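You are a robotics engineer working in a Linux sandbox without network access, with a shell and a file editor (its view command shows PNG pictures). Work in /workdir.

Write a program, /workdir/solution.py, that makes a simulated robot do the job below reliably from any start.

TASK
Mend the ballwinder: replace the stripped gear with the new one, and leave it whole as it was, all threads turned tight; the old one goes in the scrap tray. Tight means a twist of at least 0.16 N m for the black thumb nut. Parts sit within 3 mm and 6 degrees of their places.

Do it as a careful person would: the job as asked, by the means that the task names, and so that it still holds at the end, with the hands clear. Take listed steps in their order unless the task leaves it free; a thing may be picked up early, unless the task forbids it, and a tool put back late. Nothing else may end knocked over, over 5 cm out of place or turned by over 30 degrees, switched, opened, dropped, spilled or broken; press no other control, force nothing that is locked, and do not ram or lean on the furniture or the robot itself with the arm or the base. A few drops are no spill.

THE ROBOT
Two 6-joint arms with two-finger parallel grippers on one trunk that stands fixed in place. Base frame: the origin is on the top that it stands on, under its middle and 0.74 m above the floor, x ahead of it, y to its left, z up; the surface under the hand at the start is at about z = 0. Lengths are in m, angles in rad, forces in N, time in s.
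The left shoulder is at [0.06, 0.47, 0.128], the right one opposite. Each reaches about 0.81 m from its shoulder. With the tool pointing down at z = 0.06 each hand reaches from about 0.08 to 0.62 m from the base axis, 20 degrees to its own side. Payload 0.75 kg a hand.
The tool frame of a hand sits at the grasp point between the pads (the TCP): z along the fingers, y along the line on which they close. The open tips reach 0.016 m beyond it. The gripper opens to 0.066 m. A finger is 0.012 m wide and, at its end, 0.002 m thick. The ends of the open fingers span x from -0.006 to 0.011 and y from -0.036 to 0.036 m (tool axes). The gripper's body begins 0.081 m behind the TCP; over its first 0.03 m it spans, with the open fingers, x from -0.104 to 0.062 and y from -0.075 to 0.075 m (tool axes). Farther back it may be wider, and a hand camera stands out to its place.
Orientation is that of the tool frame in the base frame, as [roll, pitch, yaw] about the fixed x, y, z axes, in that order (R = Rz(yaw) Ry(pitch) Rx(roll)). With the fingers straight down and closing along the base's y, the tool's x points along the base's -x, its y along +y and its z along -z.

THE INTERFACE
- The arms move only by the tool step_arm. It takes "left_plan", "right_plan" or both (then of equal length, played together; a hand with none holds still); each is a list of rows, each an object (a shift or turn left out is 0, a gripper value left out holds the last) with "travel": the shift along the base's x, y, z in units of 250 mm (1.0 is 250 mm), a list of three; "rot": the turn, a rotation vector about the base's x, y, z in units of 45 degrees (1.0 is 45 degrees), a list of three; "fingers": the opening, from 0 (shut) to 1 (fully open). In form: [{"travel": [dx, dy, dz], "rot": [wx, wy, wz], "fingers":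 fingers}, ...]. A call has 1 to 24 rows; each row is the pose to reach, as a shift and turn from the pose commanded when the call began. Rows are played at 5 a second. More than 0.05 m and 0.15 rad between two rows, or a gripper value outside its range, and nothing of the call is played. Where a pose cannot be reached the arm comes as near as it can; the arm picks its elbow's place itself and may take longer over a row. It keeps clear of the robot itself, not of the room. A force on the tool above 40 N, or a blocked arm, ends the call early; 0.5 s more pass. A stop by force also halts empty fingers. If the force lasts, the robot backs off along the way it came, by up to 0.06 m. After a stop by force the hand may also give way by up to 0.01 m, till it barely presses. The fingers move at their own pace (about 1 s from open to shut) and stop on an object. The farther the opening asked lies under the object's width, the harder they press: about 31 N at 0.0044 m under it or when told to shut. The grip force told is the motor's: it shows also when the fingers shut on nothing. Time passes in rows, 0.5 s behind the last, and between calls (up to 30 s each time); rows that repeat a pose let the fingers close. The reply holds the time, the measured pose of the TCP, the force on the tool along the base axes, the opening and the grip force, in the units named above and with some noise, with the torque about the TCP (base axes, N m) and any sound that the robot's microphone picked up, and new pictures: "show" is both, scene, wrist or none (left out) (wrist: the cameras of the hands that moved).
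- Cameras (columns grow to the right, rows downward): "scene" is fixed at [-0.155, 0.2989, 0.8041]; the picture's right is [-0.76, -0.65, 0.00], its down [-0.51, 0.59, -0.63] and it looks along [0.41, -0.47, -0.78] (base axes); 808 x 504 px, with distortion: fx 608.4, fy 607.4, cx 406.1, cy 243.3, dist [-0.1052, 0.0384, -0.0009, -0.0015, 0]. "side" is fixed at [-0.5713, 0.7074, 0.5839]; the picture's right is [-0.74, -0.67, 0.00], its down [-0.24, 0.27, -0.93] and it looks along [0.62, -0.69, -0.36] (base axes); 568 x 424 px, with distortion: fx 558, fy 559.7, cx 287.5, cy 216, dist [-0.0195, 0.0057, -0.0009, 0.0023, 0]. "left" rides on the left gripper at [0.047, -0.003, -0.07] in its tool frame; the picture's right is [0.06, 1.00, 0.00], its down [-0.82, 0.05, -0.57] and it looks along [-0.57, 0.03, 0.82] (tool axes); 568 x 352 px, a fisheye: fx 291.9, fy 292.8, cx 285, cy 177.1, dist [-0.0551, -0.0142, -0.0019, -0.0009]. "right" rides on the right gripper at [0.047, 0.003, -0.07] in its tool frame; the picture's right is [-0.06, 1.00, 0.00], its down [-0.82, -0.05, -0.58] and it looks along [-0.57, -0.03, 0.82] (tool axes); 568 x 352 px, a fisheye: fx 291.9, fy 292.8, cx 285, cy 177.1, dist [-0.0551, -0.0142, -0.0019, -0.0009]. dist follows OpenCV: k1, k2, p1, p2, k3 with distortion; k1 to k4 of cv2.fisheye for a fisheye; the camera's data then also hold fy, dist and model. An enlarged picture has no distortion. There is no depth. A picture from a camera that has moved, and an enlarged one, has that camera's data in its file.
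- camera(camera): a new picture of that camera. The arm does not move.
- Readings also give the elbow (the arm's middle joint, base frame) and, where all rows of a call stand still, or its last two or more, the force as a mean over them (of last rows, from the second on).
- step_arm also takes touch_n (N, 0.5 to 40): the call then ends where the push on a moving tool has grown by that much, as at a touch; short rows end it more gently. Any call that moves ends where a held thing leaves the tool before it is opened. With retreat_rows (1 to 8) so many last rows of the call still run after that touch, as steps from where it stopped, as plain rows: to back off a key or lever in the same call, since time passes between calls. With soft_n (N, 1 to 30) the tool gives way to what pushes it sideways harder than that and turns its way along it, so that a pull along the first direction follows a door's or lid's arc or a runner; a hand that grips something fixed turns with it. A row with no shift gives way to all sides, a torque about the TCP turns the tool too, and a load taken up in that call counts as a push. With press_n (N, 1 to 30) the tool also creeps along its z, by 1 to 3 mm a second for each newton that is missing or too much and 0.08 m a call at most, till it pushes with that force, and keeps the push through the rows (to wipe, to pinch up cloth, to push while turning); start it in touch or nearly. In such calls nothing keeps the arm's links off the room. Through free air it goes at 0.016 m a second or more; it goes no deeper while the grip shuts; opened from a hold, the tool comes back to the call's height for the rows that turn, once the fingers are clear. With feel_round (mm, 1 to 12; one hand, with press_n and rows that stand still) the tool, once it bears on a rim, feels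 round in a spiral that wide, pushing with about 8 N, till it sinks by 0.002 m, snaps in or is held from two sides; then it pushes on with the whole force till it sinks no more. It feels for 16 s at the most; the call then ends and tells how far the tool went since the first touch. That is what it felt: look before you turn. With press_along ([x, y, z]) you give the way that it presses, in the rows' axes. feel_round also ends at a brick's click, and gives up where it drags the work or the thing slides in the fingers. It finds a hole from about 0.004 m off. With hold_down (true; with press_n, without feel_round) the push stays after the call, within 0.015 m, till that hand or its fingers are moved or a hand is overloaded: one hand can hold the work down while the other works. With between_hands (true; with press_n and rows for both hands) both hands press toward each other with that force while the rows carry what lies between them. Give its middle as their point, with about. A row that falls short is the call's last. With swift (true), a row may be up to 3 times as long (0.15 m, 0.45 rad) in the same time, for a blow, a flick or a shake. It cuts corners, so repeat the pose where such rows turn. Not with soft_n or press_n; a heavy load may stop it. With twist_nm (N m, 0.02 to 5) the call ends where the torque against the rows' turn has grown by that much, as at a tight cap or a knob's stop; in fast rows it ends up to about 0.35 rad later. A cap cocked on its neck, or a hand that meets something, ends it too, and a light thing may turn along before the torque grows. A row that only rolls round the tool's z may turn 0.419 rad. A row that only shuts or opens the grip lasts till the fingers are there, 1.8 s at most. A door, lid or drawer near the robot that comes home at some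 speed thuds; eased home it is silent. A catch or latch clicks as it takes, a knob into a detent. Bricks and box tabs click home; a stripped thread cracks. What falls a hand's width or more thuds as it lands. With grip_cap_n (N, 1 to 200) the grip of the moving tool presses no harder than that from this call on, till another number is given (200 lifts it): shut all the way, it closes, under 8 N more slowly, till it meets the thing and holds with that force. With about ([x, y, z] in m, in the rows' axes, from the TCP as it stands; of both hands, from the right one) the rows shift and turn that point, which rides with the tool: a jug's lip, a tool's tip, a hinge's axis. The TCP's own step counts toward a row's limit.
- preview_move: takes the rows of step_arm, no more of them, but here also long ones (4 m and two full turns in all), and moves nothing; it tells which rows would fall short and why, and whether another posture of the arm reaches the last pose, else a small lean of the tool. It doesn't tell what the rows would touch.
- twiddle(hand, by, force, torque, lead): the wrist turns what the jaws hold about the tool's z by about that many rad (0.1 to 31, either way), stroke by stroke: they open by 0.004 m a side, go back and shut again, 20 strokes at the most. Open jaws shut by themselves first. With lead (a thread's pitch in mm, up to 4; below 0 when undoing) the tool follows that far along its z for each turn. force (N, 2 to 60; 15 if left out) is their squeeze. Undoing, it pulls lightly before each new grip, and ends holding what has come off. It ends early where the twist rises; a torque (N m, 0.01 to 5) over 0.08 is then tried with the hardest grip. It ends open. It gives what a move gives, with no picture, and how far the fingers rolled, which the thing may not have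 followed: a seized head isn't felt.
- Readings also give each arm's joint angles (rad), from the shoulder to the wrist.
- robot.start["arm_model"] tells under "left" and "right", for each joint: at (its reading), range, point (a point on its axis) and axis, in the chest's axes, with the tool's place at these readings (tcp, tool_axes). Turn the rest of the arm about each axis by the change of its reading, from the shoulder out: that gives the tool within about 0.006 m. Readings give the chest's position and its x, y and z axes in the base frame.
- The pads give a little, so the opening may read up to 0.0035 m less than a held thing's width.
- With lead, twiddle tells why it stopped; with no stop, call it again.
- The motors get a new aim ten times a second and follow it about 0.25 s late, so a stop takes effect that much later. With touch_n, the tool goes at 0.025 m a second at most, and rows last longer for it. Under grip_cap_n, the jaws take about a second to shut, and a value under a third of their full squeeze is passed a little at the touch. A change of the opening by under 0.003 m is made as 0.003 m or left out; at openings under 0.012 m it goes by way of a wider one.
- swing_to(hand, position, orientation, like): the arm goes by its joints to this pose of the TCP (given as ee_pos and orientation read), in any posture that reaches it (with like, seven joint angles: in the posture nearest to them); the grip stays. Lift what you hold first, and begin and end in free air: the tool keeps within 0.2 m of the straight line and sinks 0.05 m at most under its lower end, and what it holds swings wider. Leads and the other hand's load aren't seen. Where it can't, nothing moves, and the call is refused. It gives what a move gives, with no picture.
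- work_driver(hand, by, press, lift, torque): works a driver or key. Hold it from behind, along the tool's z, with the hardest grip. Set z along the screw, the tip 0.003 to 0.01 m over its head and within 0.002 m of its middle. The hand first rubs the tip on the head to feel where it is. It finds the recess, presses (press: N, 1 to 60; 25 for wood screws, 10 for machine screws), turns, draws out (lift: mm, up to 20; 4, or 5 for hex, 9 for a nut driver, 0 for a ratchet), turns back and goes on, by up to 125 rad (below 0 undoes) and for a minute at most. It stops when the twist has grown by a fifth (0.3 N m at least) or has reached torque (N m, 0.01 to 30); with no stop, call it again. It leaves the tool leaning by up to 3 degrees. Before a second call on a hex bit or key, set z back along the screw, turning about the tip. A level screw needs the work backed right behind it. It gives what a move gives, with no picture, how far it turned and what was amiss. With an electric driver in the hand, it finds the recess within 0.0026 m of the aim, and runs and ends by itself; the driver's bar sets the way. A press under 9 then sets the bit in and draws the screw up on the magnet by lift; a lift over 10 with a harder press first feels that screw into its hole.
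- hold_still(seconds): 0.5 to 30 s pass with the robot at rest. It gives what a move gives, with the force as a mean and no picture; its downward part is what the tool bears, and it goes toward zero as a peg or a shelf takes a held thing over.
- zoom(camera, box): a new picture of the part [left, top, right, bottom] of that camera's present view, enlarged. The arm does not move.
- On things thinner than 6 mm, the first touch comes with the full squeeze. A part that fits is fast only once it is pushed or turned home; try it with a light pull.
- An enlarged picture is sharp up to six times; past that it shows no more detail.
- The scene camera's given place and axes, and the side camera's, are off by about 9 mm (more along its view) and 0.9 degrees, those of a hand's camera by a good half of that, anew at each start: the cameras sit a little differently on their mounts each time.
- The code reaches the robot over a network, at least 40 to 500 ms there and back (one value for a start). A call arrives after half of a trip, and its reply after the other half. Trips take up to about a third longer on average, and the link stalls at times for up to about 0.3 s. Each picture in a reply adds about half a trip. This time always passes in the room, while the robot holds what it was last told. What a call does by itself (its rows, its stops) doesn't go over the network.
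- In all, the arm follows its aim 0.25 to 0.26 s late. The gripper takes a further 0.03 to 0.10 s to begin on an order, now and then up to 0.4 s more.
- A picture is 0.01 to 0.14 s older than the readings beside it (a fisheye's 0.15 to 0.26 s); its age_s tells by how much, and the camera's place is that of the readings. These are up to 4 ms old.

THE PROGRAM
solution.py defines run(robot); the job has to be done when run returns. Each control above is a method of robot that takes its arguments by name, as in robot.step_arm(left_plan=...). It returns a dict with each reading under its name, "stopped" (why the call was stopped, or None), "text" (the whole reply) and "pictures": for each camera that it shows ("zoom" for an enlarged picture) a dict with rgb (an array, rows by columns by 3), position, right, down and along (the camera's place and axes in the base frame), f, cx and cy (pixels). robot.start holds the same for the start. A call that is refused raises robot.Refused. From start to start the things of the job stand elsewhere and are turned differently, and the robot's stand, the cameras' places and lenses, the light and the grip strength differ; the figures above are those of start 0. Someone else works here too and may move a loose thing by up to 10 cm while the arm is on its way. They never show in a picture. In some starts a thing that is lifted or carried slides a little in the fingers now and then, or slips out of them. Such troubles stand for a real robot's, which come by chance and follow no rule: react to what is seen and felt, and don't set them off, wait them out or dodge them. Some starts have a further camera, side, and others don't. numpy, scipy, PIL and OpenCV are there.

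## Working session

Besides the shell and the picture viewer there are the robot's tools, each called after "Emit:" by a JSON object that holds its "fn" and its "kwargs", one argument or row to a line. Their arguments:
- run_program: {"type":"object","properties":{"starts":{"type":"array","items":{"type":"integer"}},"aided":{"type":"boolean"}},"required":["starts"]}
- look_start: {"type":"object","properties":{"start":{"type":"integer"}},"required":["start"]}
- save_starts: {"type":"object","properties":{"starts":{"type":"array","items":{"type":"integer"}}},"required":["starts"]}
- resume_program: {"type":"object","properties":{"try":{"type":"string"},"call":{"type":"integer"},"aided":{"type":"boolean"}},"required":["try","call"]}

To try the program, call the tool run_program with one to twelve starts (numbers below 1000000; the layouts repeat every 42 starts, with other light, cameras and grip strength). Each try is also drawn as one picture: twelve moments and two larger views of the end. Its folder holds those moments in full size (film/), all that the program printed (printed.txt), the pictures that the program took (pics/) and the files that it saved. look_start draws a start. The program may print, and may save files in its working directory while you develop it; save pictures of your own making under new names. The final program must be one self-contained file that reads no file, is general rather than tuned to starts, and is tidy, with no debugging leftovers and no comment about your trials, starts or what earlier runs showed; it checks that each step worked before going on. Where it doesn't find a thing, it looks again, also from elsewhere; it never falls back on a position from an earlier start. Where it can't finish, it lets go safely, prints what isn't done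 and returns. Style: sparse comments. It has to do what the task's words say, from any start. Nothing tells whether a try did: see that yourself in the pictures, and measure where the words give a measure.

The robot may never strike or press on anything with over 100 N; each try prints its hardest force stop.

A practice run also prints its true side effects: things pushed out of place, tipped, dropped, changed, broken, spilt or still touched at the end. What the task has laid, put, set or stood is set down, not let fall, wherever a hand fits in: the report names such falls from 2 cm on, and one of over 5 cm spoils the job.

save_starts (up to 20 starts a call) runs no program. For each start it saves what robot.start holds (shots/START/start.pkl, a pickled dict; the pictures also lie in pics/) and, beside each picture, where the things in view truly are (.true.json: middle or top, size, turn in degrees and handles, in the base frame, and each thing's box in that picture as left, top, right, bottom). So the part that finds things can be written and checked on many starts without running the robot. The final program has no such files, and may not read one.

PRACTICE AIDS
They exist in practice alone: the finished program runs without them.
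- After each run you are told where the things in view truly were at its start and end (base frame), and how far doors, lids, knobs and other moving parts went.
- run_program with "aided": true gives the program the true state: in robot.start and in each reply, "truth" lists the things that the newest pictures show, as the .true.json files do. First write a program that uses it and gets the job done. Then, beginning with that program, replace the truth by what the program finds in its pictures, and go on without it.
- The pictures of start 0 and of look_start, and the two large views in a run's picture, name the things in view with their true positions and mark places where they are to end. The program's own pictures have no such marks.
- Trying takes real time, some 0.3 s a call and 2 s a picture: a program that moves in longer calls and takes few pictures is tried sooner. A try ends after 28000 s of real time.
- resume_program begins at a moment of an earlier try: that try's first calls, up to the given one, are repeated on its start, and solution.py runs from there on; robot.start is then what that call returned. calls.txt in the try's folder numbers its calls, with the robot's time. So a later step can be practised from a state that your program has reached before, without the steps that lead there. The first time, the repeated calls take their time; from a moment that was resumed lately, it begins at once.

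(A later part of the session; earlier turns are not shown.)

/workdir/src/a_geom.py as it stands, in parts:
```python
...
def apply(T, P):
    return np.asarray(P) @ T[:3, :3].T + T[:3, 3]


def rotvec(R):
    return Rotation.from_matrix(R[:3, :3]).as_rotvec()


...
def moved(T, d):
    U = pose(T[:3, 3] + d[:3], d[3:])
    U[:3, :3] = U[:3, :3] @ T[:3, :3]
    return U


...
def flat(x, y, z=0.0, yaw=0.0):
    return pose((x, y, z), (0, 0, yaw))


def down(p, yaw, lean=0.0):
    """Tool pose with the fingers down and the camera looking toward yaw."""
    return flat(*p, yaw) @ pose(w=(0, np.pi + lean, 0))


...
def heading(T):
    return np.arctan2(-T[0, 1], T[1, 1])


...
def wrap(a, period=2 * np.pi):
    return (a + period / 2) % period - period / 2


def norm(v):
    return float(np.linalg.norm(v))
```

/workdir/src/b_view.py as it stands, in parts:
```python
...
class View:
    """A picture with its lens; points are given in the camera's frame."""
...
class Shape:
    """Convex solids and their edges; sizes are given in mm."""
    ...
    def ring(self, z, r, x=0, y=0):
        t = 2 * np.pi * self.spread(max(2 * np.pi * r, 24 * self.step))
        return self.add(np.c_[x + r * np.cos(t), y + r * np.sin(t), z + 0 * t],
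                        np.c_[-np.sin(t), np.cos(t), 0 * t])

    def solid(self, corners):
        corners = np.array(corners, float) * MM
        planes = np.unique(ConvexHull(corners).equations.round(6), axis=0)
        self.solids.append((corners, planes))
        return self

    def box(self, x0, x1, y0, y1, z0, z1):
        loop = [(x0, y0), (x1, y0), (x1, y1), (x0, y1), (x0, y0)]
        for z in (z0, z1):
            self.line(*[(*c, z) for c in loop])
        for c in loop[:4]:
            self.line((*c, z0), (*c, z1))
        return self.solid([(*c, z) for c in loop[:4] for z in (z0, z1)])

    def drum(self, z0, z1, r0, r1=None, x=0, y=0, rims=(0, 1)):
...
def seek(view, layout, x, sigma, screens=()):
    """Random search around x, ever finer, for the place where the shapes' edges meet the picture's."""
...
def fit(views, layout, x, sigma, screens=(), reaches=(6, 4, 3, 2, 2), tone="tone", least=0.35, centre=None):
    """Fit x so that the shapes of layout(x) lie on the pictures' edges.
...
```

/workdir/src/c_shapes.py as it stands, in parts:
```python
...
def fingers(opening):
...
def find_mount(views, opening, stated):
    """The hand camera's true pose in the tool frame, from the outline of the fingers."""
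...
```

```bash
cd /workdir; cat runs/006_start0/printed.txt
```

```text
{'stopped': None, 'text': 'every row is in reach', 'every row is in reach': '', 'truth': [{'name': 'large drive gear', 'centre': [0.14, 0.097, 0.035], 'size': [0.071, 0.071, 0.056], 'yaw': -90.0, 'tilt': 0, 'foot_top_z': [0.007, 0.063]}, {'name': 'spindle pinion', 'centre': [0.14, 0.009, 0.035], 'size': [0.023, 0.023, 0.056], 'yaw': -90.0, 'tilt': 0, 'foot_top_z': [0.007, 0.063]}, {'name': 'new gear', 'centre': [0.114, -0.157, 0.01], 'size': [0.039, 0.039, 0.02], 'yaw': -24.0, 'tilt': 0, 'foot_top_z': [0.0, 0.02]}, {'name': 'bridge plate', 'centre': [0.14, 0.05, 0.042], 'size': [0.228, 0.028, 0.006], 'yaw': -90.0, 'tilt': 0, 'foot_top_z': [0.039, 0.045]}, {'name': 'black thumb nut', 'centre': [0.14, 0.15, 0.052], 'size': [0.025, 0.025, 0.015], 'yaw': -90.0, 'tilt': 0, 'foot_top_z': [0.045, 0.06]}, {'name': 'black thumb nut', 'centre': [0.14, -0.05, 0.052], 'size': [0.025, 0.025, 0.015], 'yaw': -90.0, 'tilt': 0, 'foot_top_z': [0.045, 0.06]}, {'name': 'ballwinder crank', 'centre': [0.119, 0.097, 0.073], 'size': [0.02, 0.062, 0.048], 'yaw': -90.0, 'tilt': 0, 'foot_top_z': [0.049, 0.097]}, {'name': 'winding cone', 'centre': [0.14, 0.009, 0.094], 'size': [0.048, 0.048, 0.09], 'yaw': -90.0, 'tilt': 0, 'foot_top_z': [0.049, 0.139]}, {'name': 'stripped gear', 'centre': [0.14, 0.041, 0.028], 'size': [0.039, 0.039, 0.02], 'yaw': -90.0, 'tilt': 0, 'foot_top_z': [0.018, 0.038]}, {'name': 'scrap tray', 'top': [0.249, -0.297, 0.004], 'size': [0.114, 0.084], 'yaw': -79.0}, {'name': 'leaflet', 'centre': [0.445, 0.062, 0.133], 'size': [0.42, 0.193, 0.265], 'yaw': -74.0, 'tilt': 0, 'foot_top_z': [0.0, 0.265]}, {'name': 'ballwinder base', 'centre': [0.14, 0.05, 0.029], 'size': [0.236, 0.092, 0.057], 'yaw': -90.0, 'tilt':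 0, 'foot_top_z': [0.0, 0.057]}, {'name': 'scrap tray', 'centre': [0.249, -0.297, 0.013], 'size': [0.12, 0.09, 0.025], 'yaw': -79.0, 'tilt': 0, 'foot_top_z': [0.0, 0.025]}], 'pictures': {}}
{'stopped': None, 'text': 'right hand would fall short: row 1 (row 1: the arm is stretched; short by 0.654 m and 0.0 rad; no clear posture reaches the last pose from here)', 'right hand would fall short': 'row 1 (row 1: the arm is stretched; short by 0.654 m and 0.0 rad; no clear posture reaches the last pose from here)', 'truth': [{'name': 'large drive gear', 'centre': [0.14, 0.097, 0.035], 'size': [0.071, 0.071, 0.056], 'yaw': -90.0, 'tilt': 0, 'foot_top_z': [0.007, 0.063]}, {'name': 'spindle pinion', 'centre': [0.14, 0.009, 0.035], 'size': [0.023, 0.023, 0.056], 'yaw': -90.0, 'tilt': 0, 'foot_top_z': [0.007, 0.063]}, {'name': 'new gear', 'centre': [0.114, -0.157, 0.01], 'size': [0.039, 0.039, 0.02], 'yaw': -24.0, 'tilt': 0, 'foot_top_z': [0.0, 0.02]}, {'name': 'bridge plate', 'centre': [0.14, 0.05, 0.042], 'size': [0.228, 0.028, 0.006], 'yaw': -90.0, 'tilt': 0, 'foot_top_z': [0.039, 0.045]}, {'name': 'black thumb nut', 'centre': [0.14, 0.15, 0.052], 'size': [0.025, 0.025, 0.015], 'yaw': -90.0, 'tilt': 0, 'foot_top_z': [0.045, 0.06]}, {'name': 'black thumb nut', 'centre': [0.14, -0.05, 0.052], 'size': [0.025, 0.025, 0.015], 'yaw': -90.0, 'tilt': 0, 'foot_top_z': [0.045, 0.06]}, {'name': 'ballwinder crank', 'centre': [0.119, 0.097, 0.073], 'size': [0.02, 0.062, 0.048], 'yaw': -90.0, 'tilt': 0, 'foot_top_z': [0.049, 0.097]}, {'name': 'winding cone', 'centre': [0.14, 0.009, 0.094], 'size': [0.048, 0.048, 0.09], 'yaw': -90.0, 'tilt': 0, 'foot_top_z': [0.049, 0.139]}, {'name': 'stripped gear', 'centre': [0.14, 0.041, 0.028], 'size': [0.039, 0.039, 0.02], 'yaw': -90.0, 'tilt': 0, 'foot_top_z':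 [0.018, 0.038]}, {'name': 'scrap tray', 'top': [0.249, -0.297, 0.004], 'size': [0.114, 0.084], 'yaw': -79.0}, {'name': 'leaflet', 'centre': [0.445, 0.062, 0.133], 'size': [0.42, 0.193, 0.265], 'yaw': -74.0, 'tilt': 0, 'foot_top_z': [0.0, 0.265]}, {'name': 'ballwinder base', 'centre': [0.14, 0.05, 0.029], 'size': [0.236, 0.092, 0.057], 'yaw': -90.0, 'tilt': 0, 'foot_top_z': [0.0, 0.057]}, {'name': 'scrap tray', 'centre': [0.249, -0.297, 0.013], 'size': [0.12, 0.09, 0.025], 'yaw': -79.0, 'tilt': 0, 'foot_top_z': [0.0, 0.025]}], 'pictures': {}}
{'stopped': None, 'text': 'every row is in reach', 'every row is in reach': '', 'truth': [{'name': 'large drive gear', 'centre': [0.14, 0.097, 0.035], 'size': [0.071, 0.071, 0.056], 'yaw': -90.0, 'tilt': 0, 'foot_top_z': [0.007, 0.063]}, {'name': 'spindle pinion', 'centre': [0.14, 0.009, 0.035], 'size': [0.023, 0.023, 0.056], 'yaw': -90.0, 'tilt': 0, 'foot_top_z': [0.007, 0.063]}, {'name': 'new gear', 'centre': [0.114, -0.157, 0.01], 'size': [0.039, 0.039, 0.02], 'yaw': -24.0, 'tilt': 0, 'foot_top_z': [0.0, 0.02]}, {'name': 'bridge plate', 'centre': [0.14, 0.05, 0.042], 'size': [0.228, 0.028, 0.006], 'yaw': -90.0, 'tilt': 0, 'foot_top_z': [0.039, 0.045]}, {'name': 'black thumb nut', 'centre': [0.14, 0.15, 0.052], 'size': [0.025, 0.025, 0.015], 'yaw': -90.0, 'tilt': 0, 'foot_top_z': [0.045, 0.06]}, {'name': 'black thumb nut', 'centre': [0.14, -0.05, 0.052], 'size': [0.025, 0.025, 0.015], 'yaw': -90.0, 'tilt': 0, 'foot_top_z': [0.045, 0.06]}, {'name': 'ballwinder crank', 'centre': [0.119, 0.097, 0.073], 'size': [0.02, 0.062, 0.048], 'yaw': -90.0, 'tilt': 0, 'foot_top_z': [0.049, 0.097]}, {'name': 'winding cone', 'centre': [0.14, 0.009, 0.094], 'size': [0.048, 0.048, 0.09], 'yaw': -90.0, 'tilt': 0, 'foot_top_z': [0.049, 0.139]}, {'name':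 'stripped gear', 'centre': [0.14, 0.041, 0.028], 'size': [0.039, 0.039, 0.02], 'yaw': -90.0, 'tilt': 0, 'foot_top_z': [0.018, 0.038]}, {'name': 'scrap tray', 'top': [0.249, -0.297, 0.004], 'size': [0.114, 0.084], 'yaw': -79.0}, {'name': 'leaflet', 'centre': [0.445, 0.062, 0.133], 'size': [0.42, 0.193, 0.265], 'yaw': -74.0, 'tilt': 0, 'foot_top_z': [0.0, 0.265]}, {'name': 'ballwinder base', 'centre': [0.14, 0.05, 0.029], 'size': [0.236, 0.092, 0.057], 'yaw': -90.0, 'tilt': 0, 'foot_top_z': [0.0, 0.057]}, {'name': 'scrap tray', 'centre': [0.249, -0.297, 0.013], 'size': [0.12, 0.09, 0.025], 'yaw': -79.0, 'tilt': 0, 'foot_top_z': [0.0, 0.025]}], 'pictures': {}}
null  -0.3  -0.5   0.0  -1.0  -0.0   0.0
same -13.2 -18.7   1.8  20.1  20.1 -19.4
same -13.2 -18.7   1.8  20.1  20.1 -19.4
same -13.2 -18.7   1.8  20.1  20.1 -19.4
hold -13.2 -18.7   1.8  20.1  20.1 -19.4
hold -13.2 -18.7   1.8  20.1  20.1 -19.4
hold -13.2 -18.7   1.8  20.1  20.1 -19.4
step 1 0 -12.2 -17.6   4.1  19.6  17.7 -19.3 |  -0.2   0.2   2.1
step 1 1 -12.1 -14.6   6.5  26.5  15.9 -20.5 |   1.0   0.4   2.5
step 1 2 -10.3 -10.3   7.4  25.0  16.6 -19.0 |  -0.5  -2.1   1.6
step 1 3  -9.6  -9.9   7.2  24.5  17.3 -18.0 |  -0.4  -2.5   0.8
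step 1 4  -7.9  -7.0   6.7  26.1  21.9 -14.9 |  -0.6  -2.3   1.2
step 1 5  -6.4  -6.9   6.9  26.1  21.6 -13.5 |   0.1  -0.1   1.3
step 1 6  -5.8  -7.3   9.4  25.7  20.4 -12.6 |  -0.3  -0.6   1.8
step 1 7  -3.4  -6.9  11.6  26.0  20.0 -10.4 |   0.8   0.4   0.7
step 1 8  -3.9  -4.7  14.7  27.0  20.4 -11.3 |  -0.6   0.2   2.9
step 1 9  -0.2  -3.6  15.1  26.2  20.7  -7.3 |   0.3  -1.0   1.8
step 1 10  -0.6   1.1  14.2  27.6  27.0  -6.0 |  -0.9  -0.1   2.0
step 1 11  -0.0   1.6  15.2  29.7  26.5  -8.4 |   0.1   0.5   2.3
step 1 12   2.1   0.7  19.3  29.5  26.4  -6.2 |  -0.8   0.3   1.9
step 1 13   2.2   4.7  20.4  34.1  25.0  -6.3 |  -0.8  -0.6   1.5
step 1 14   2.3   4.7  21.2  34.1  24.2  -6.2 |  -0.5  -0.2   2.6
step 1 15   2.1  10.7  18.6  36.5  31.3  -6.2 |   0.5  -0.7   2.2
step 1 16   2.1   9.2  25.9  36.4  28.6  -5.2 |   0.2   0.9   1.6
step 1 17   5.1  10.8  25.3  35.8  29.4  -1.8 |   0.5  -0.6   0.7
step 1 18   7.2  11.0  30.3  36.1  29.5   1.2 |   0.3   1.5   1.0
step 1 19  10.8  11.0  31.7  37.6  30.6   3.2 |  -0.1   0.7   2.3
step 1 20  11.3  18.5  30.9  37.1  38.7   5.5 |  -1.5  -2.4   1.3
step 1 21  11.3  18.9  38.0  38.9  32.9   4.5 |   0.8   2.1   1.6
step 1 22  11.4  19.4  38.1  45.3  36.8   1.8 |  -1.1  -2.9   0.1
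step 1 23  11.4  19.4  38.1  45.3  36.8   1.8 |   0.2   0.4   0.4
step 1 24  11.1  21.3  37.3  45.7  40.1   1.6 |  -0.2  -1.5   1.0
step 1 25  12.8  21.0  40.7  44.8  39.7   4.8 |   0.1   1.4   1.1
step -1 0  12.8  21.0  40.7  44.8  39.7   4.8 |   0.1   0.1   0.6
step -1 1  12.8  21.4  39.7  44.1  44.5   4.4 |  -1.0  -1.8   0.0
step -1 2  12.4  21.2  39.8  44.9  42.7   3.6 |  -0.9  -0.9   0.7
step -1 3  12.2  20.7  40.6  44.8  42.5   3.4 |  -0.7  -3.3  -0.5
step -1 4  11.7  21.1  40.4  42.6  39.2   4.6 |  -0.8  -1.0  -0.1
step -1 5  10.8  21.2  40.4  42.5  39.2   3.8 |  -0.4  -2.9  -0.7
step -1 6   8.3  20.1  37.7  42.1  40.0  -1.5 |  -1.3  -2.2  -0.4
step -1 7   6.2  20.2  35.0  42.5  38.7  -4.0 |  -1.2  -2.8  -1.6
step -1 8   5.9  19.8  32.9  40.0  38.2  -4.2 |  -1.3  -1.6  -0.3
step -1 9   4.5  20.1  31.7  40.1  28.4  -6.2 |   0.7   1.7  -1.2
step -1 10   4.6  20.4  31.3  40.1  28.5  -6.1 |  -0.2  -1.3  -2.1
step -1 11   2.9  20.0  28.8  39.0  33.2  -7.1 |  -0.1  -1.0  -3.4
step -1 12   1.0  21.1  25.1  39.1  32.7  -8.1 |   1.9   3.3  -2.4
step -1 13   0.8  21.2  25.0  39.1  32.8  -8.4 |   0.1   1.6  -3.2
step -1 14   0.4  20.9  21.6  35.7  33.1  -7.2 |   0.1   0.7  -2.8
step -1 15   0.0  19.9  21.1  33.5  31.4  -5.6 |   0.7  -0.7  -1.9
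step -1 16  -0.5  20.0  17.3  34.6  31.7 -13.7 |  -0.3   0.9  -2.9
step -1 17   0.5  18.9  17.3  30.7  25.8 -10.2 |   0.4   2.7  -2.2
step -1 18  -0.1  18.2  16.7  30.8  24.1 -12.9 |   0.4   1.1  -2.7
step -1 19  -2.9  17.5  16.9  30.6  24.6 -15.6 |  -0.4   1.0  -3.9
step -1 20  -2.8  14.5  15.8  28.2  23.4 -13.5 |   0.8   0.5  -3.3
step -1 21  -4.1  14.4  11.5  28.2  22.5 -15.9 |   0.6  -0.2  -4.1
step -1 22  -6.6  14.7   9.2  29.5  24.1 -19.0 |   0.0   1.2  -2.3
step -1 23  -5.7   9.3   9.5  25.9  21.2 -17.6 |   1.1   2.1  -2.8
step -1 24  -5.9   9.1   9.9  25.9  21.1 -17.7 |   0.4   0.1  -2.5
step -1 25  -7.0   9.4   4.6  25.8  18.5 -18.9 |   0.2   3.2  -2.3
appr  -2.2  -1.0   6.0   9.0  19.6   1.9
appr  -2.2  -0.3   7.0  11.0  22.6  -1.1
appr  -2.9  -1.2   6.8   5.0  20.6   3.8
appr  -2.0  -0.6   6.1  11.0  19.6  -2.1
appr  -1.9  -1.5   5.6  11.0  22.6   1.9
appr  -1.5  -0.1   7.4  10.0  16.6  -2.1
dith  -2.4  -4.3  -0.9 -14.0  26.6  -0.4
dith  -2.3  -4.8  -1.9 -12.0  29.6  -0.4
dith  -1.5  -4.0   1.4  -5.0  26.6   1.7
dith  -2.5  -2.0   2.2  -2.0  24.6   1.8
dith  -2.2  -2.5   2.4  -3.0  24.6   1.8
dith  -2.2  -3.2   2.3  -4.0  24.6  -3.3
Traceback (most recent call last):
  File "solution.py", line 34, in run
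    print('dith1',f(gap(G2,play([K.fk(q2+(-1)**k*(1-k/23)*np.array([.5,1.3,1,.5,1,.6])*.03)[0] for k in range(24)]))*1e3))
                           ~~~~^^^^^^^^^^^^^^^^^^^^^^^^^^^^^^^^^^^^^^^^^^^^^^^^^^^^^^^^^^^^^^^^^^^^^^^^^^^^^^^^^^^^
  File "solution.py", line 11, in play
    S['r']=robot.step_arm(right_plan=rows,**k);S['c']=Ts[-1];return rd(S['r'],h)
           ~~~~~~~~~~~~~~^^^^^^^^^^^^^^^^^^^^^
Refused: row 2 steps farther than a row can; nothing moved
```

```bash
cd /workdir; cat > src/d_hand.py <<'E'
from c_shapes import *  # BUILD


# ---------------------------------------------------------------- one arm

JOINTS = [0, 1, 3, 4, 5, 6]
PLAY = np.array([2.5, 11.0, 5.0, 1.5, 4.0, 2.5]) * 1e-3
OPEN = 66 * MM
CLOSE_UP = [150, 0, 420, 270]


class Trouble(Exception):
    pass


class Hand:
    """An arm whose true pose is its reading plus an error learnt from its camera."""

    def __init__(self, robot, name):
        self.robot, self.name = robot, name
        model, chest = robot.start["arm_model"][name], np.array(robot.start["chest position"])
        self.zero, self.limits, self.axes = (np.array(model[k])[JOINTS] for k in ("at", "range", "axis"))
        self.pivots = np.array(model["point"])[JOINTS] + chest
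        self.tool = pose(model["tcp"] + chest, rotvec(np.transpose(model["tool_axes"])))
        self.shoulder = self.pivots[1]
        self.take(robot.start)
        self.mount = inv(self.reading) @ View(robot.start["pictures"][name]).stated
        self.slack = np.zeros(6)
        self.errors = np.zeros(26)
        self.cover = np.diag(np.r_[[2 * DEG] * 6, [0.06] * 2, [0.5 * MM] * 3, [0.3 * DEG] * 3,
                                   [8 * MM] * 3, [1.5 * DEG] * 3, [MM] * 3, [0.3 * DEG] * 3] ** 2)
        self.seen_at = self.reading
        self.held, self.grip = None, None

    def forward(self, q):
        T, columns = np.eye(4), []
        for axis, pivot, turn in zip(self.axes, self.pivots, q - self.zero):
            columns.append((T[:3, :3] @ axis, apply(T, pivot)))
            T = T @ pose(pivot, axis * turn) @ pose(-pivot)
        T = T @ self.tool
        axes, pivots = np.transpose(columns, (1, 0, 2))
        return T, np.c_[np.cross(axes, T[:3, 3] - pivots), axes].T

    def joints_for(self, T, q):
        for _ in range(30):
            here, J = self.forward(q)
            miss = gap(here, T)
            if norm(miss) < 1e-6:
                break
            step = np.linalg.solve(J.T @ J + 1e-5 * np.eye(6), J.T @ miss)
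            q = q + step / max(1, abs(step).max() / 0.4)
        return q

    def take(self, reply):
        self.reply = reply
        get = lambda key: np.array(reply[f"{self.name}_{key}"])
        self.reading = pose(get("ee_pos"), Rotation.from_euler("xyz", get("orientation")).as_rotvec())
        self.q = self.joints_for(self.reading, get("joint angles")[JOINTS])
        self.opening, self.squeeze = float(get("opening")), float(get("finger_force"))
        self.force, self.torque = get("force"), get("wrist_torque")

    def error_basis(self, q):
        T, J = self.forward(q)
        sag = [J[:, 1] * (norm(T[:2, 3] - self.shoulder[:2]) - 0.4), J[:, 2] * (abs(J[2, 2]) - 0.28)]
        return np.c_[J, np.transpose(sag), np.kron(np.eye(2), T[:3, :3]), np.eye(6), np.eye(6)]

    @property
    def pose(self):
        return moved(self.reading, self.error_basis(self.q) @ self.errors)

    def doubt(self):
        """Covariance of the true pose; it grows with the way gone since the last picture."""
        way = gap(self.seen_at, self.reading)
        keep = np.r_[np.ones(20), np.full(6, 0.95 * np.exp(-norm(way[:3]) / 0.15 - norm(way[3:]) / 1.5))]
        self.errors *= keep
        self.cover *= np.outer(keep, keep)
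        self.cover[20:, 20:] += np.diag(np.r_[[1.5 * MM] * 3, [0.4 * DEG] * 3] ** 2) * (1 - keep[-1] ** 2)
        self.seen_at = self.reading
        B = self.error_basis(self.q)
        return B @ self.cover @ B.T

    def learn(self, shift, cover):
        B = self.error_basis(self.q)
        before = B @ self.cover @ B.T
        gain = self.cover @ B.T @ np.linalg.inv(before)
        share = np.eye(6) - cover @ np.linalg.inv(before)
        cover = cover + share @ np.diag(np.r_[[0.3 * MM] * 3, [0.15 * DEG] * 3] ** 2) @ share.T
        self.errors += gain @ shift
        self.cover -= gain @ (before - cover) @ gain.T

    def views(self):
        self.take(self.robot.hold_still(seconds=0.5))
        return [View(self.robot.camera(camera=self.name)["pictures"][self.name]),
                View(self.robot.zoom(camera=self.name, box=CLOSE_UP)["pictures"]["zoom"])]

    def play(self, steps, opening=None, **options):
        """Run rows given as shifts and turns; tells whether they ran to their end."""
        rows = [{"travel": (d[:3] / 0.25).tolist(), "rot": (d[3:] / (45 * DEG)).tolist()} for d in np.array(steps, float)]
        for row in rows if opening is not None else ():
            row["fingers"] = float(np.clip(opening / OPEN, 0, 1))
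        aim = self.q + self.slack
        aim = self.joints_for(moved(self.forward(aim)[0], steps[-1]), aim)
        self.take(self.robot.step_arm(**{self.name + "_plan": rows}, **options))
        self.slack = np.clip(wrap(aim - self.q), -PLAY, PLAY)
        return not self.reply["stopped"]

    def way_to(self, T):
        """The change of command that brings the hand to T, taking up the joints' play."""
        q = self.joints_for(moved(self.reading, gap(self.pose, T)), self.q)
        q = self.joints_for(moved(T, -self.error_basis(q) @ self.errors), q)
        urge = np.clip((q - self.q) / 0.004, -1, 1)
        slack = self.slack + abs(urge) * (np.sign(urge) * PLAY - self.slack)
        return gap(self.forward(self.q + self.slack)[0], self.forward(q + slack)[0])

    def go(self, T, speed=0.12, opening=None, **options):
        way = self.way_to(T)
        n = int(max(norm(way[:3]) / speed * 5, norm(way[3:]) / 0.13)) + 1
        if n > 23:
            return (self.go(moved(self.pose, gap(self.pose, T) / 2), speed, opening, **options)
                    and self.go(T, speed, opening, **options))
        shares = np.arange(1, n + 1) / n if n < 3 else np.r_[(np.arange(n) + 0.6) / n, 1]
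        return self.play(np.outer(shares, way), opening, **options)

    def settle(self, T, across=0.6 * MM, height=1.2 * MM, turn=0.6 * DEG, tries=12):
        for _ in range(tries):
            miss = gap(self.pose, T)
            if norm(miss[:2]) < across and abs(miss[2]) < height and norm(miss[3:]) < turn:
                return True
            if not self.go(T if norm(miss[:3]) > 3 * MM else moved(self.pose, 0.7 * miss), 0.05):
                break
        return False

    def set_fingers(self, opening, **options):
        self.play(np.zeros((2, 6)), opening, **options)
E
cat > dev/h.py <<'E'
import sys; sys.path.insert(0,'/workdir/src'); sys.path.insert(0,'/workdir/dev')
from d_hand import *
import pickle,time
from draw import draw,mont
f=lambda v:'['+' '.join('%.1f'%x for x in np.ravel(v))+']'
fg=lambda d:f(np.array(d)/([MM]*3+[DEG]*3))
class Tap:
    def __init__(s,robot,n=0): s.r=robot;s.n=n;s.start=robot.start;s.Refused=robot.Refused;s.truth={}
    def __getattr__(s,k):
        if k.startswith('__'): raise AttributeError(k)
        def call(**a):
            r=getattr(s.r,k)(**a);s.n+=1
            for t in r.get('truth') or []:
                if 'centre' in t: s.truth[t['name']+(str(int(t['centre'][1]>.05)) if 'nut' in t['name'] else '')]=t
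            ex=[l for l in r['text'].split('\n') if not l.startswith(('left_','right_','chest','t:','taken','left joints','right joints')) and 'times; it' not in l]
            if ex: print('   #%d %s: %s'%(s.n,k,' / '.join(ex)))
            return r
        return call
def xshapes():
    base=Shape(2).box(-118,118,-46,46,0,3.2).box(-116.3,116.3,-44.5,44.5,3.2,16.6).drum(17,39,7.8,x=100,rims=(0,)).drum(17,39,7.8,x=-100,rims=(0,))
    for x,r in ((-47,39),(9,23),(41,15)): base.solid([(x+r*np.cos(a),r*np.sin(a),z) for z in (17,28) for a in np.arange(20)*np.pi/10])
    return dict(base=base,plate=Shape().box(-114,114,-14,14,39,45),nutA=Shape().drum(45,59.6,12.2,x=-100).ring(59.6,3.2,-100),nutB=Shape().drum(45,59.6,12.2,x=100).ring(59.6,3.2,100),
      cone=Shape().drum(49,62,19.2,x=41,rims=(0,)).drum(62,67,24.2,x=41).drum(67,138,16.2,12.7,x=41,rims=(1,)),
      crank=Shape().drum(49,69.7,9.9,x=-47).box(-53.7,-40.3,-49.7,0,65,69.6).drum(69.7,94,8.1,x=-47,y=-43,rims=()))
class X:
    def __init__(s,robot,W):
        s.robot=Tap(robot);s.W=W;s.H={n:Hand(s.robot,n) for n in ('left','right')};s.sh=xshapes();s.log=[]
        for h in s.H.values(): h.mount=find_mount([View(robot.start['pictures'][h.name])],h.opening,h.mount)
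    def look(s,h,tag=''):
        V=h.views();C=h.doubt();T=h.pose;sc=[(fingers(h.opening),inv(h.mount),1.5*MM)]
        lay=lambda x:[(a,inv(moved(T,x)@h.mount)@s.W) for a in s.sh.values()]
        x=seek(V[0],lay,np.zeros(6),C,sc);x,C,q=fit(V,lay,x,C,sc,(4,3,2,2),centre=np.zeros(6));h.learn(x,C)
        print('look',s.robot.n,tag,fg(x),np.sum(q,0),'W',f(apply(inv(s.W),h.pose[:3,3])*1e3))
        s.log.append(dict(n=s.robot.n,tag=tag,pose=h.pose,mount=h.mount,opening=h.opening,q=h.q,reading=h.reading,V=[(v.rgb.astype(np.uint8),v.f,v.centre,v.dist) for v in V],parts=list(s.sh)))
    def at(s,x,y,z,yaw,lean=0,px=0): return down(apply(s.W,np.array([x,y,z])*MM),yaw*DEG,lean*DEG)@pose((-px*MM,0,-16*MM))
    def st(s,h,tag=''): print(tag,'#%d tip'%s.robot.n,f(apply(inv(s.W)@h.pose,(0,0,.016))*1e3),'ax',f(h.pose[:2,2]/DEG),'hd %.0f'%(heading(h.pose)/DEG),'F',f(h.force),'Tz %.2f op %.1f sq %.0f'%(h.torque[2],h.opening*1e3,h.squeeze))
    def settle(s,h,T,**k):
        n=s.robot.n;ok=h.settle(T,**k);print('settle',ok,s.robot.n-n,fg(gap(h.pose,T)))
    def tr(s,*names):
        s.robot.camera(camera='scene')
        for k,t in s.robot.truth.items():
            if any(n in k for n in names): print('  true',k,t['centre'],t['yaw'],t['tilt'],t['foot_top_z'])
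    def save(s):
        r=s.robot.r;s.robot.r=None;R=s.robot.Refused;s.robot.Refused=None;pickle.dump(s.log,open('log.pkl','wb'));log=s.log;s.log=[]
        pickle.dump(s,open('state_%d.pkl'%s.robot.n,'wb'));s.robot.r=r;s.robot.Refused=R;s.log=log;print('saved',s.robot.n)
def load(robot,path):
    s=pickle.load(open('/workdir/runs/'+path,'rb'));s.robot.r=robot;s.robot.Refused=robot.Refused;return s
E
cat > solution.py <<'E'
import sys; sys.path.insert(0,'/workdir/dev')
from h import *
def run(robot):
    s=X(robot,flat(.14,.05,0,-np.pi/2));L,R=s.H['left'],s.H['right']
    L.go(down((.17,.3,.22),-np.pi/2));R.go(down((.17,-.1,.22),np.pi/2));s.look(R)
    R.go(s.at(41,0,155,90,px=3));s.look(R);s.settle(R,s.at(41,0,110,90,px=3));s.look(R);s.settle(R,s.at(41,0,110,90,px=3))
    R.set_fingers(0);s.st(R,'shut');s.look(R)
    del s.sh['cone']
    for i in range(12):
        R.play([[0,0,.005,0,0,0]]);s.st(R,'pull')
        if R.pose[2,3]>.16: break
    s.look(R);s.tr('cone','pinion','base');s.robot.zoom(camera='side',box=[200,240,300,320]);s.save()
E
```

```text
(no output)
```

Emit:
{"fn": "run_program", "kwargs": {
  "starts": [0],
  "aided": true
}}

```text
start 0: the program ran to its end; ended at 30 s after 35 calls; force stops 0; side effects: wool cone is still touched; picture: runs/007_start0/film.png
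truly, at the start (base frame, m): large drive gear middle [0.14, 0.097, 0.035], turned -90.0 degrees; spindle pinion middle [0.14, 0.009, 0.035], turned -90.0 degrees; new gear middle [0.114, -0.157, 0.01], turned -24.0 degrees; bridge plate middle [0.14, 0.05, 0.042], turned -90.0 degrees; black thumb nut middle [0.14, 0.15, 0.052], turned -90.0 degrees; black thumb nut middle [0.14, -0.05, 0.052], turned -90.0 degrees; ballwinder crank middle [0.119, 0.097, 0.073], turned -90.0 degrees; winding cone middle [0.14, 0.009, 0.094], turned -90.0 degrees; stripped gear middle [0.14, 0.041, 0.028], turned -90.0 degrees; scrap tray top [0.249, -0.297, 0.004], turned -79.0 degrees; leaflet middle [0.445, 0.062, 0.133], turned -74.0 degrees; ballwinder base middle [0.14, 0.05, 0.029], turned -90.0 degrees; scrap tray middle [0.249, -0.297, 0.013], turned -79.0 degrees
truly, at the end (base frame, m): large drive gear middle [0.139, 0.079, 0.035], turned -89.0 degrees; spindle pinion middle [0.14, -0.008, 0.035], turned -75.0 degrees; new gear middle [0.114, -0.157, 0.01], turned -24.0 degrees; bridge plate middle [0.14, 0.033, 0.042], turned -90.0 degrees; black thumb nut middle [0.14, 0.133, 0.052], turned -90.0 degrees; black thumb nut middle [0.14, -0.067, 0.052], turned -90.0 degrees; ballwinder crank middle [0.119, 0.079, 0.073], turned -89.0 degrees; winding cone middle [0.141, 0.008, 0.132], turned -90.0 degrees; stripped gear middle [0.14, 0.024, 0.028], turned -90.0 degrees; scrap tray top [0.249, -0.297, 0.004], turned -79.0 degrees; ballwinder base middle [0.14, 0.033, 0.029], turned -90.0 degrees; leaflet middle [0.445, 0.062, 0.133], turned -74.0 degrees; scrap tray middle [0.249, -0.297, 0.013], turned -79.0 degrees
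look 5  [8.7 -2.7 4.0 -2.5 -2.2 0.5] [2591 3452] W [152.7 39.0 225.0]
look 9  [-1.5 0.2 -0.6 0.1 0.2 0.0] [1672 2012] W [38.7 -1.9 165.5]
settle True 4 [-0.5 -0.1 -0.3 0.1 0.2 0.2]
look 16  [-0.3 -0.4 -0.3 0.2 0.0 0.1] [1300 1664] W [38.2 0.4 126.0]
settle True 0 [-0.4 0.2 -0.0 -0.1 0.2 0.1]
shut #17 tip [38.3 0.6 110.0] ax [0.2 0.2] hd 90 F [-0.7 -3.1 0.6] Tz 0.04 op 26.4 sq 31
look 20  [-0.7 0.0 -0.1 -0.0 -0.3 -0.1] [ 963 1309] W [38.3 -0.1 125.9]
pull #21 tip [38.7 -0.2 110.9] ax [0.4 -0.0] hd 90 F [-1.1 -5.3 -4.3] Tz -0.05 op 26.4 sq 31
pull #22 tip [39.7 -0.1 110.7] ax [0.3 -0.7] hd 90 F [-1.8 -6.8 -13.4] Tz -0.04 op 26.4 sq 31
pull #23 tip [41.2 -0.7 111.5] ax [0.2 -1.4] hd 90 F [-2.0 -6.9 -18.6] Tz 0.00 op 26.4 sq 31
pull #24 tip [41.4 -0.4 114.7] ax [0.2 -1.7] hd 90 F [-2.2 -9.7 -20.6] Tz -0.04 op 26.4 sq 30
pull #25 tip [40.8 -0.4 119.0] ax [0.1 -1.7] hd 90 F [-2.0 -9.2 -21.1] Tz -0.02 op 26.4 sq 31
pull #26 tip [40.7 -0.4 123.6] ax [0.1 -1.8] hd 90 F [-1.9 -8.5 -20.0] Tz 0.01 op 26.4 sq 31
pull #27 tip [41.0 -0.6 126.4] ax [0.1 -2.1] hd 90 F [-1.4 -8.3 -22.3] Tz -0.04 op 26.4 sq 31
pull #28 tip [40.1 -0.6 132.2] ax [0.1 -1.9] hd 90 F [-1.9 -10.0 -22.5] Tz 0.00 op 26.4 sq 31
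   #29 step_arm: heard: pop
pull #29 tip [37.0 0.1 141.9] ax [0.2 -1.1] hd 90 F [0.0 2.2 -3.2] Tz 0.01 op 26.4 sq 30
pull #30 tip [36.2 0.3 148.3] ax [0.2 -1.0] hd 90 F [0.0 0.9 -3.0] Tz 0.04 op 26.4 sq 31
look 33  [0.5 0.1 0.3 0.0 0.1 -0.0] [ 295 1397] W [36.0 0.9 164.9]
  true spindle pinion [0.14, -0.008, 0.035] -75.0 0 [0.007, 0.063]
  true winding cone [0.141, 0.008, 0.132] -90.0 8 [0.084, 0.181]
  true ballwinder base [0.14, 0.033, 0.029] -90.0 0 [0.0, 0.057]
saved 35
```

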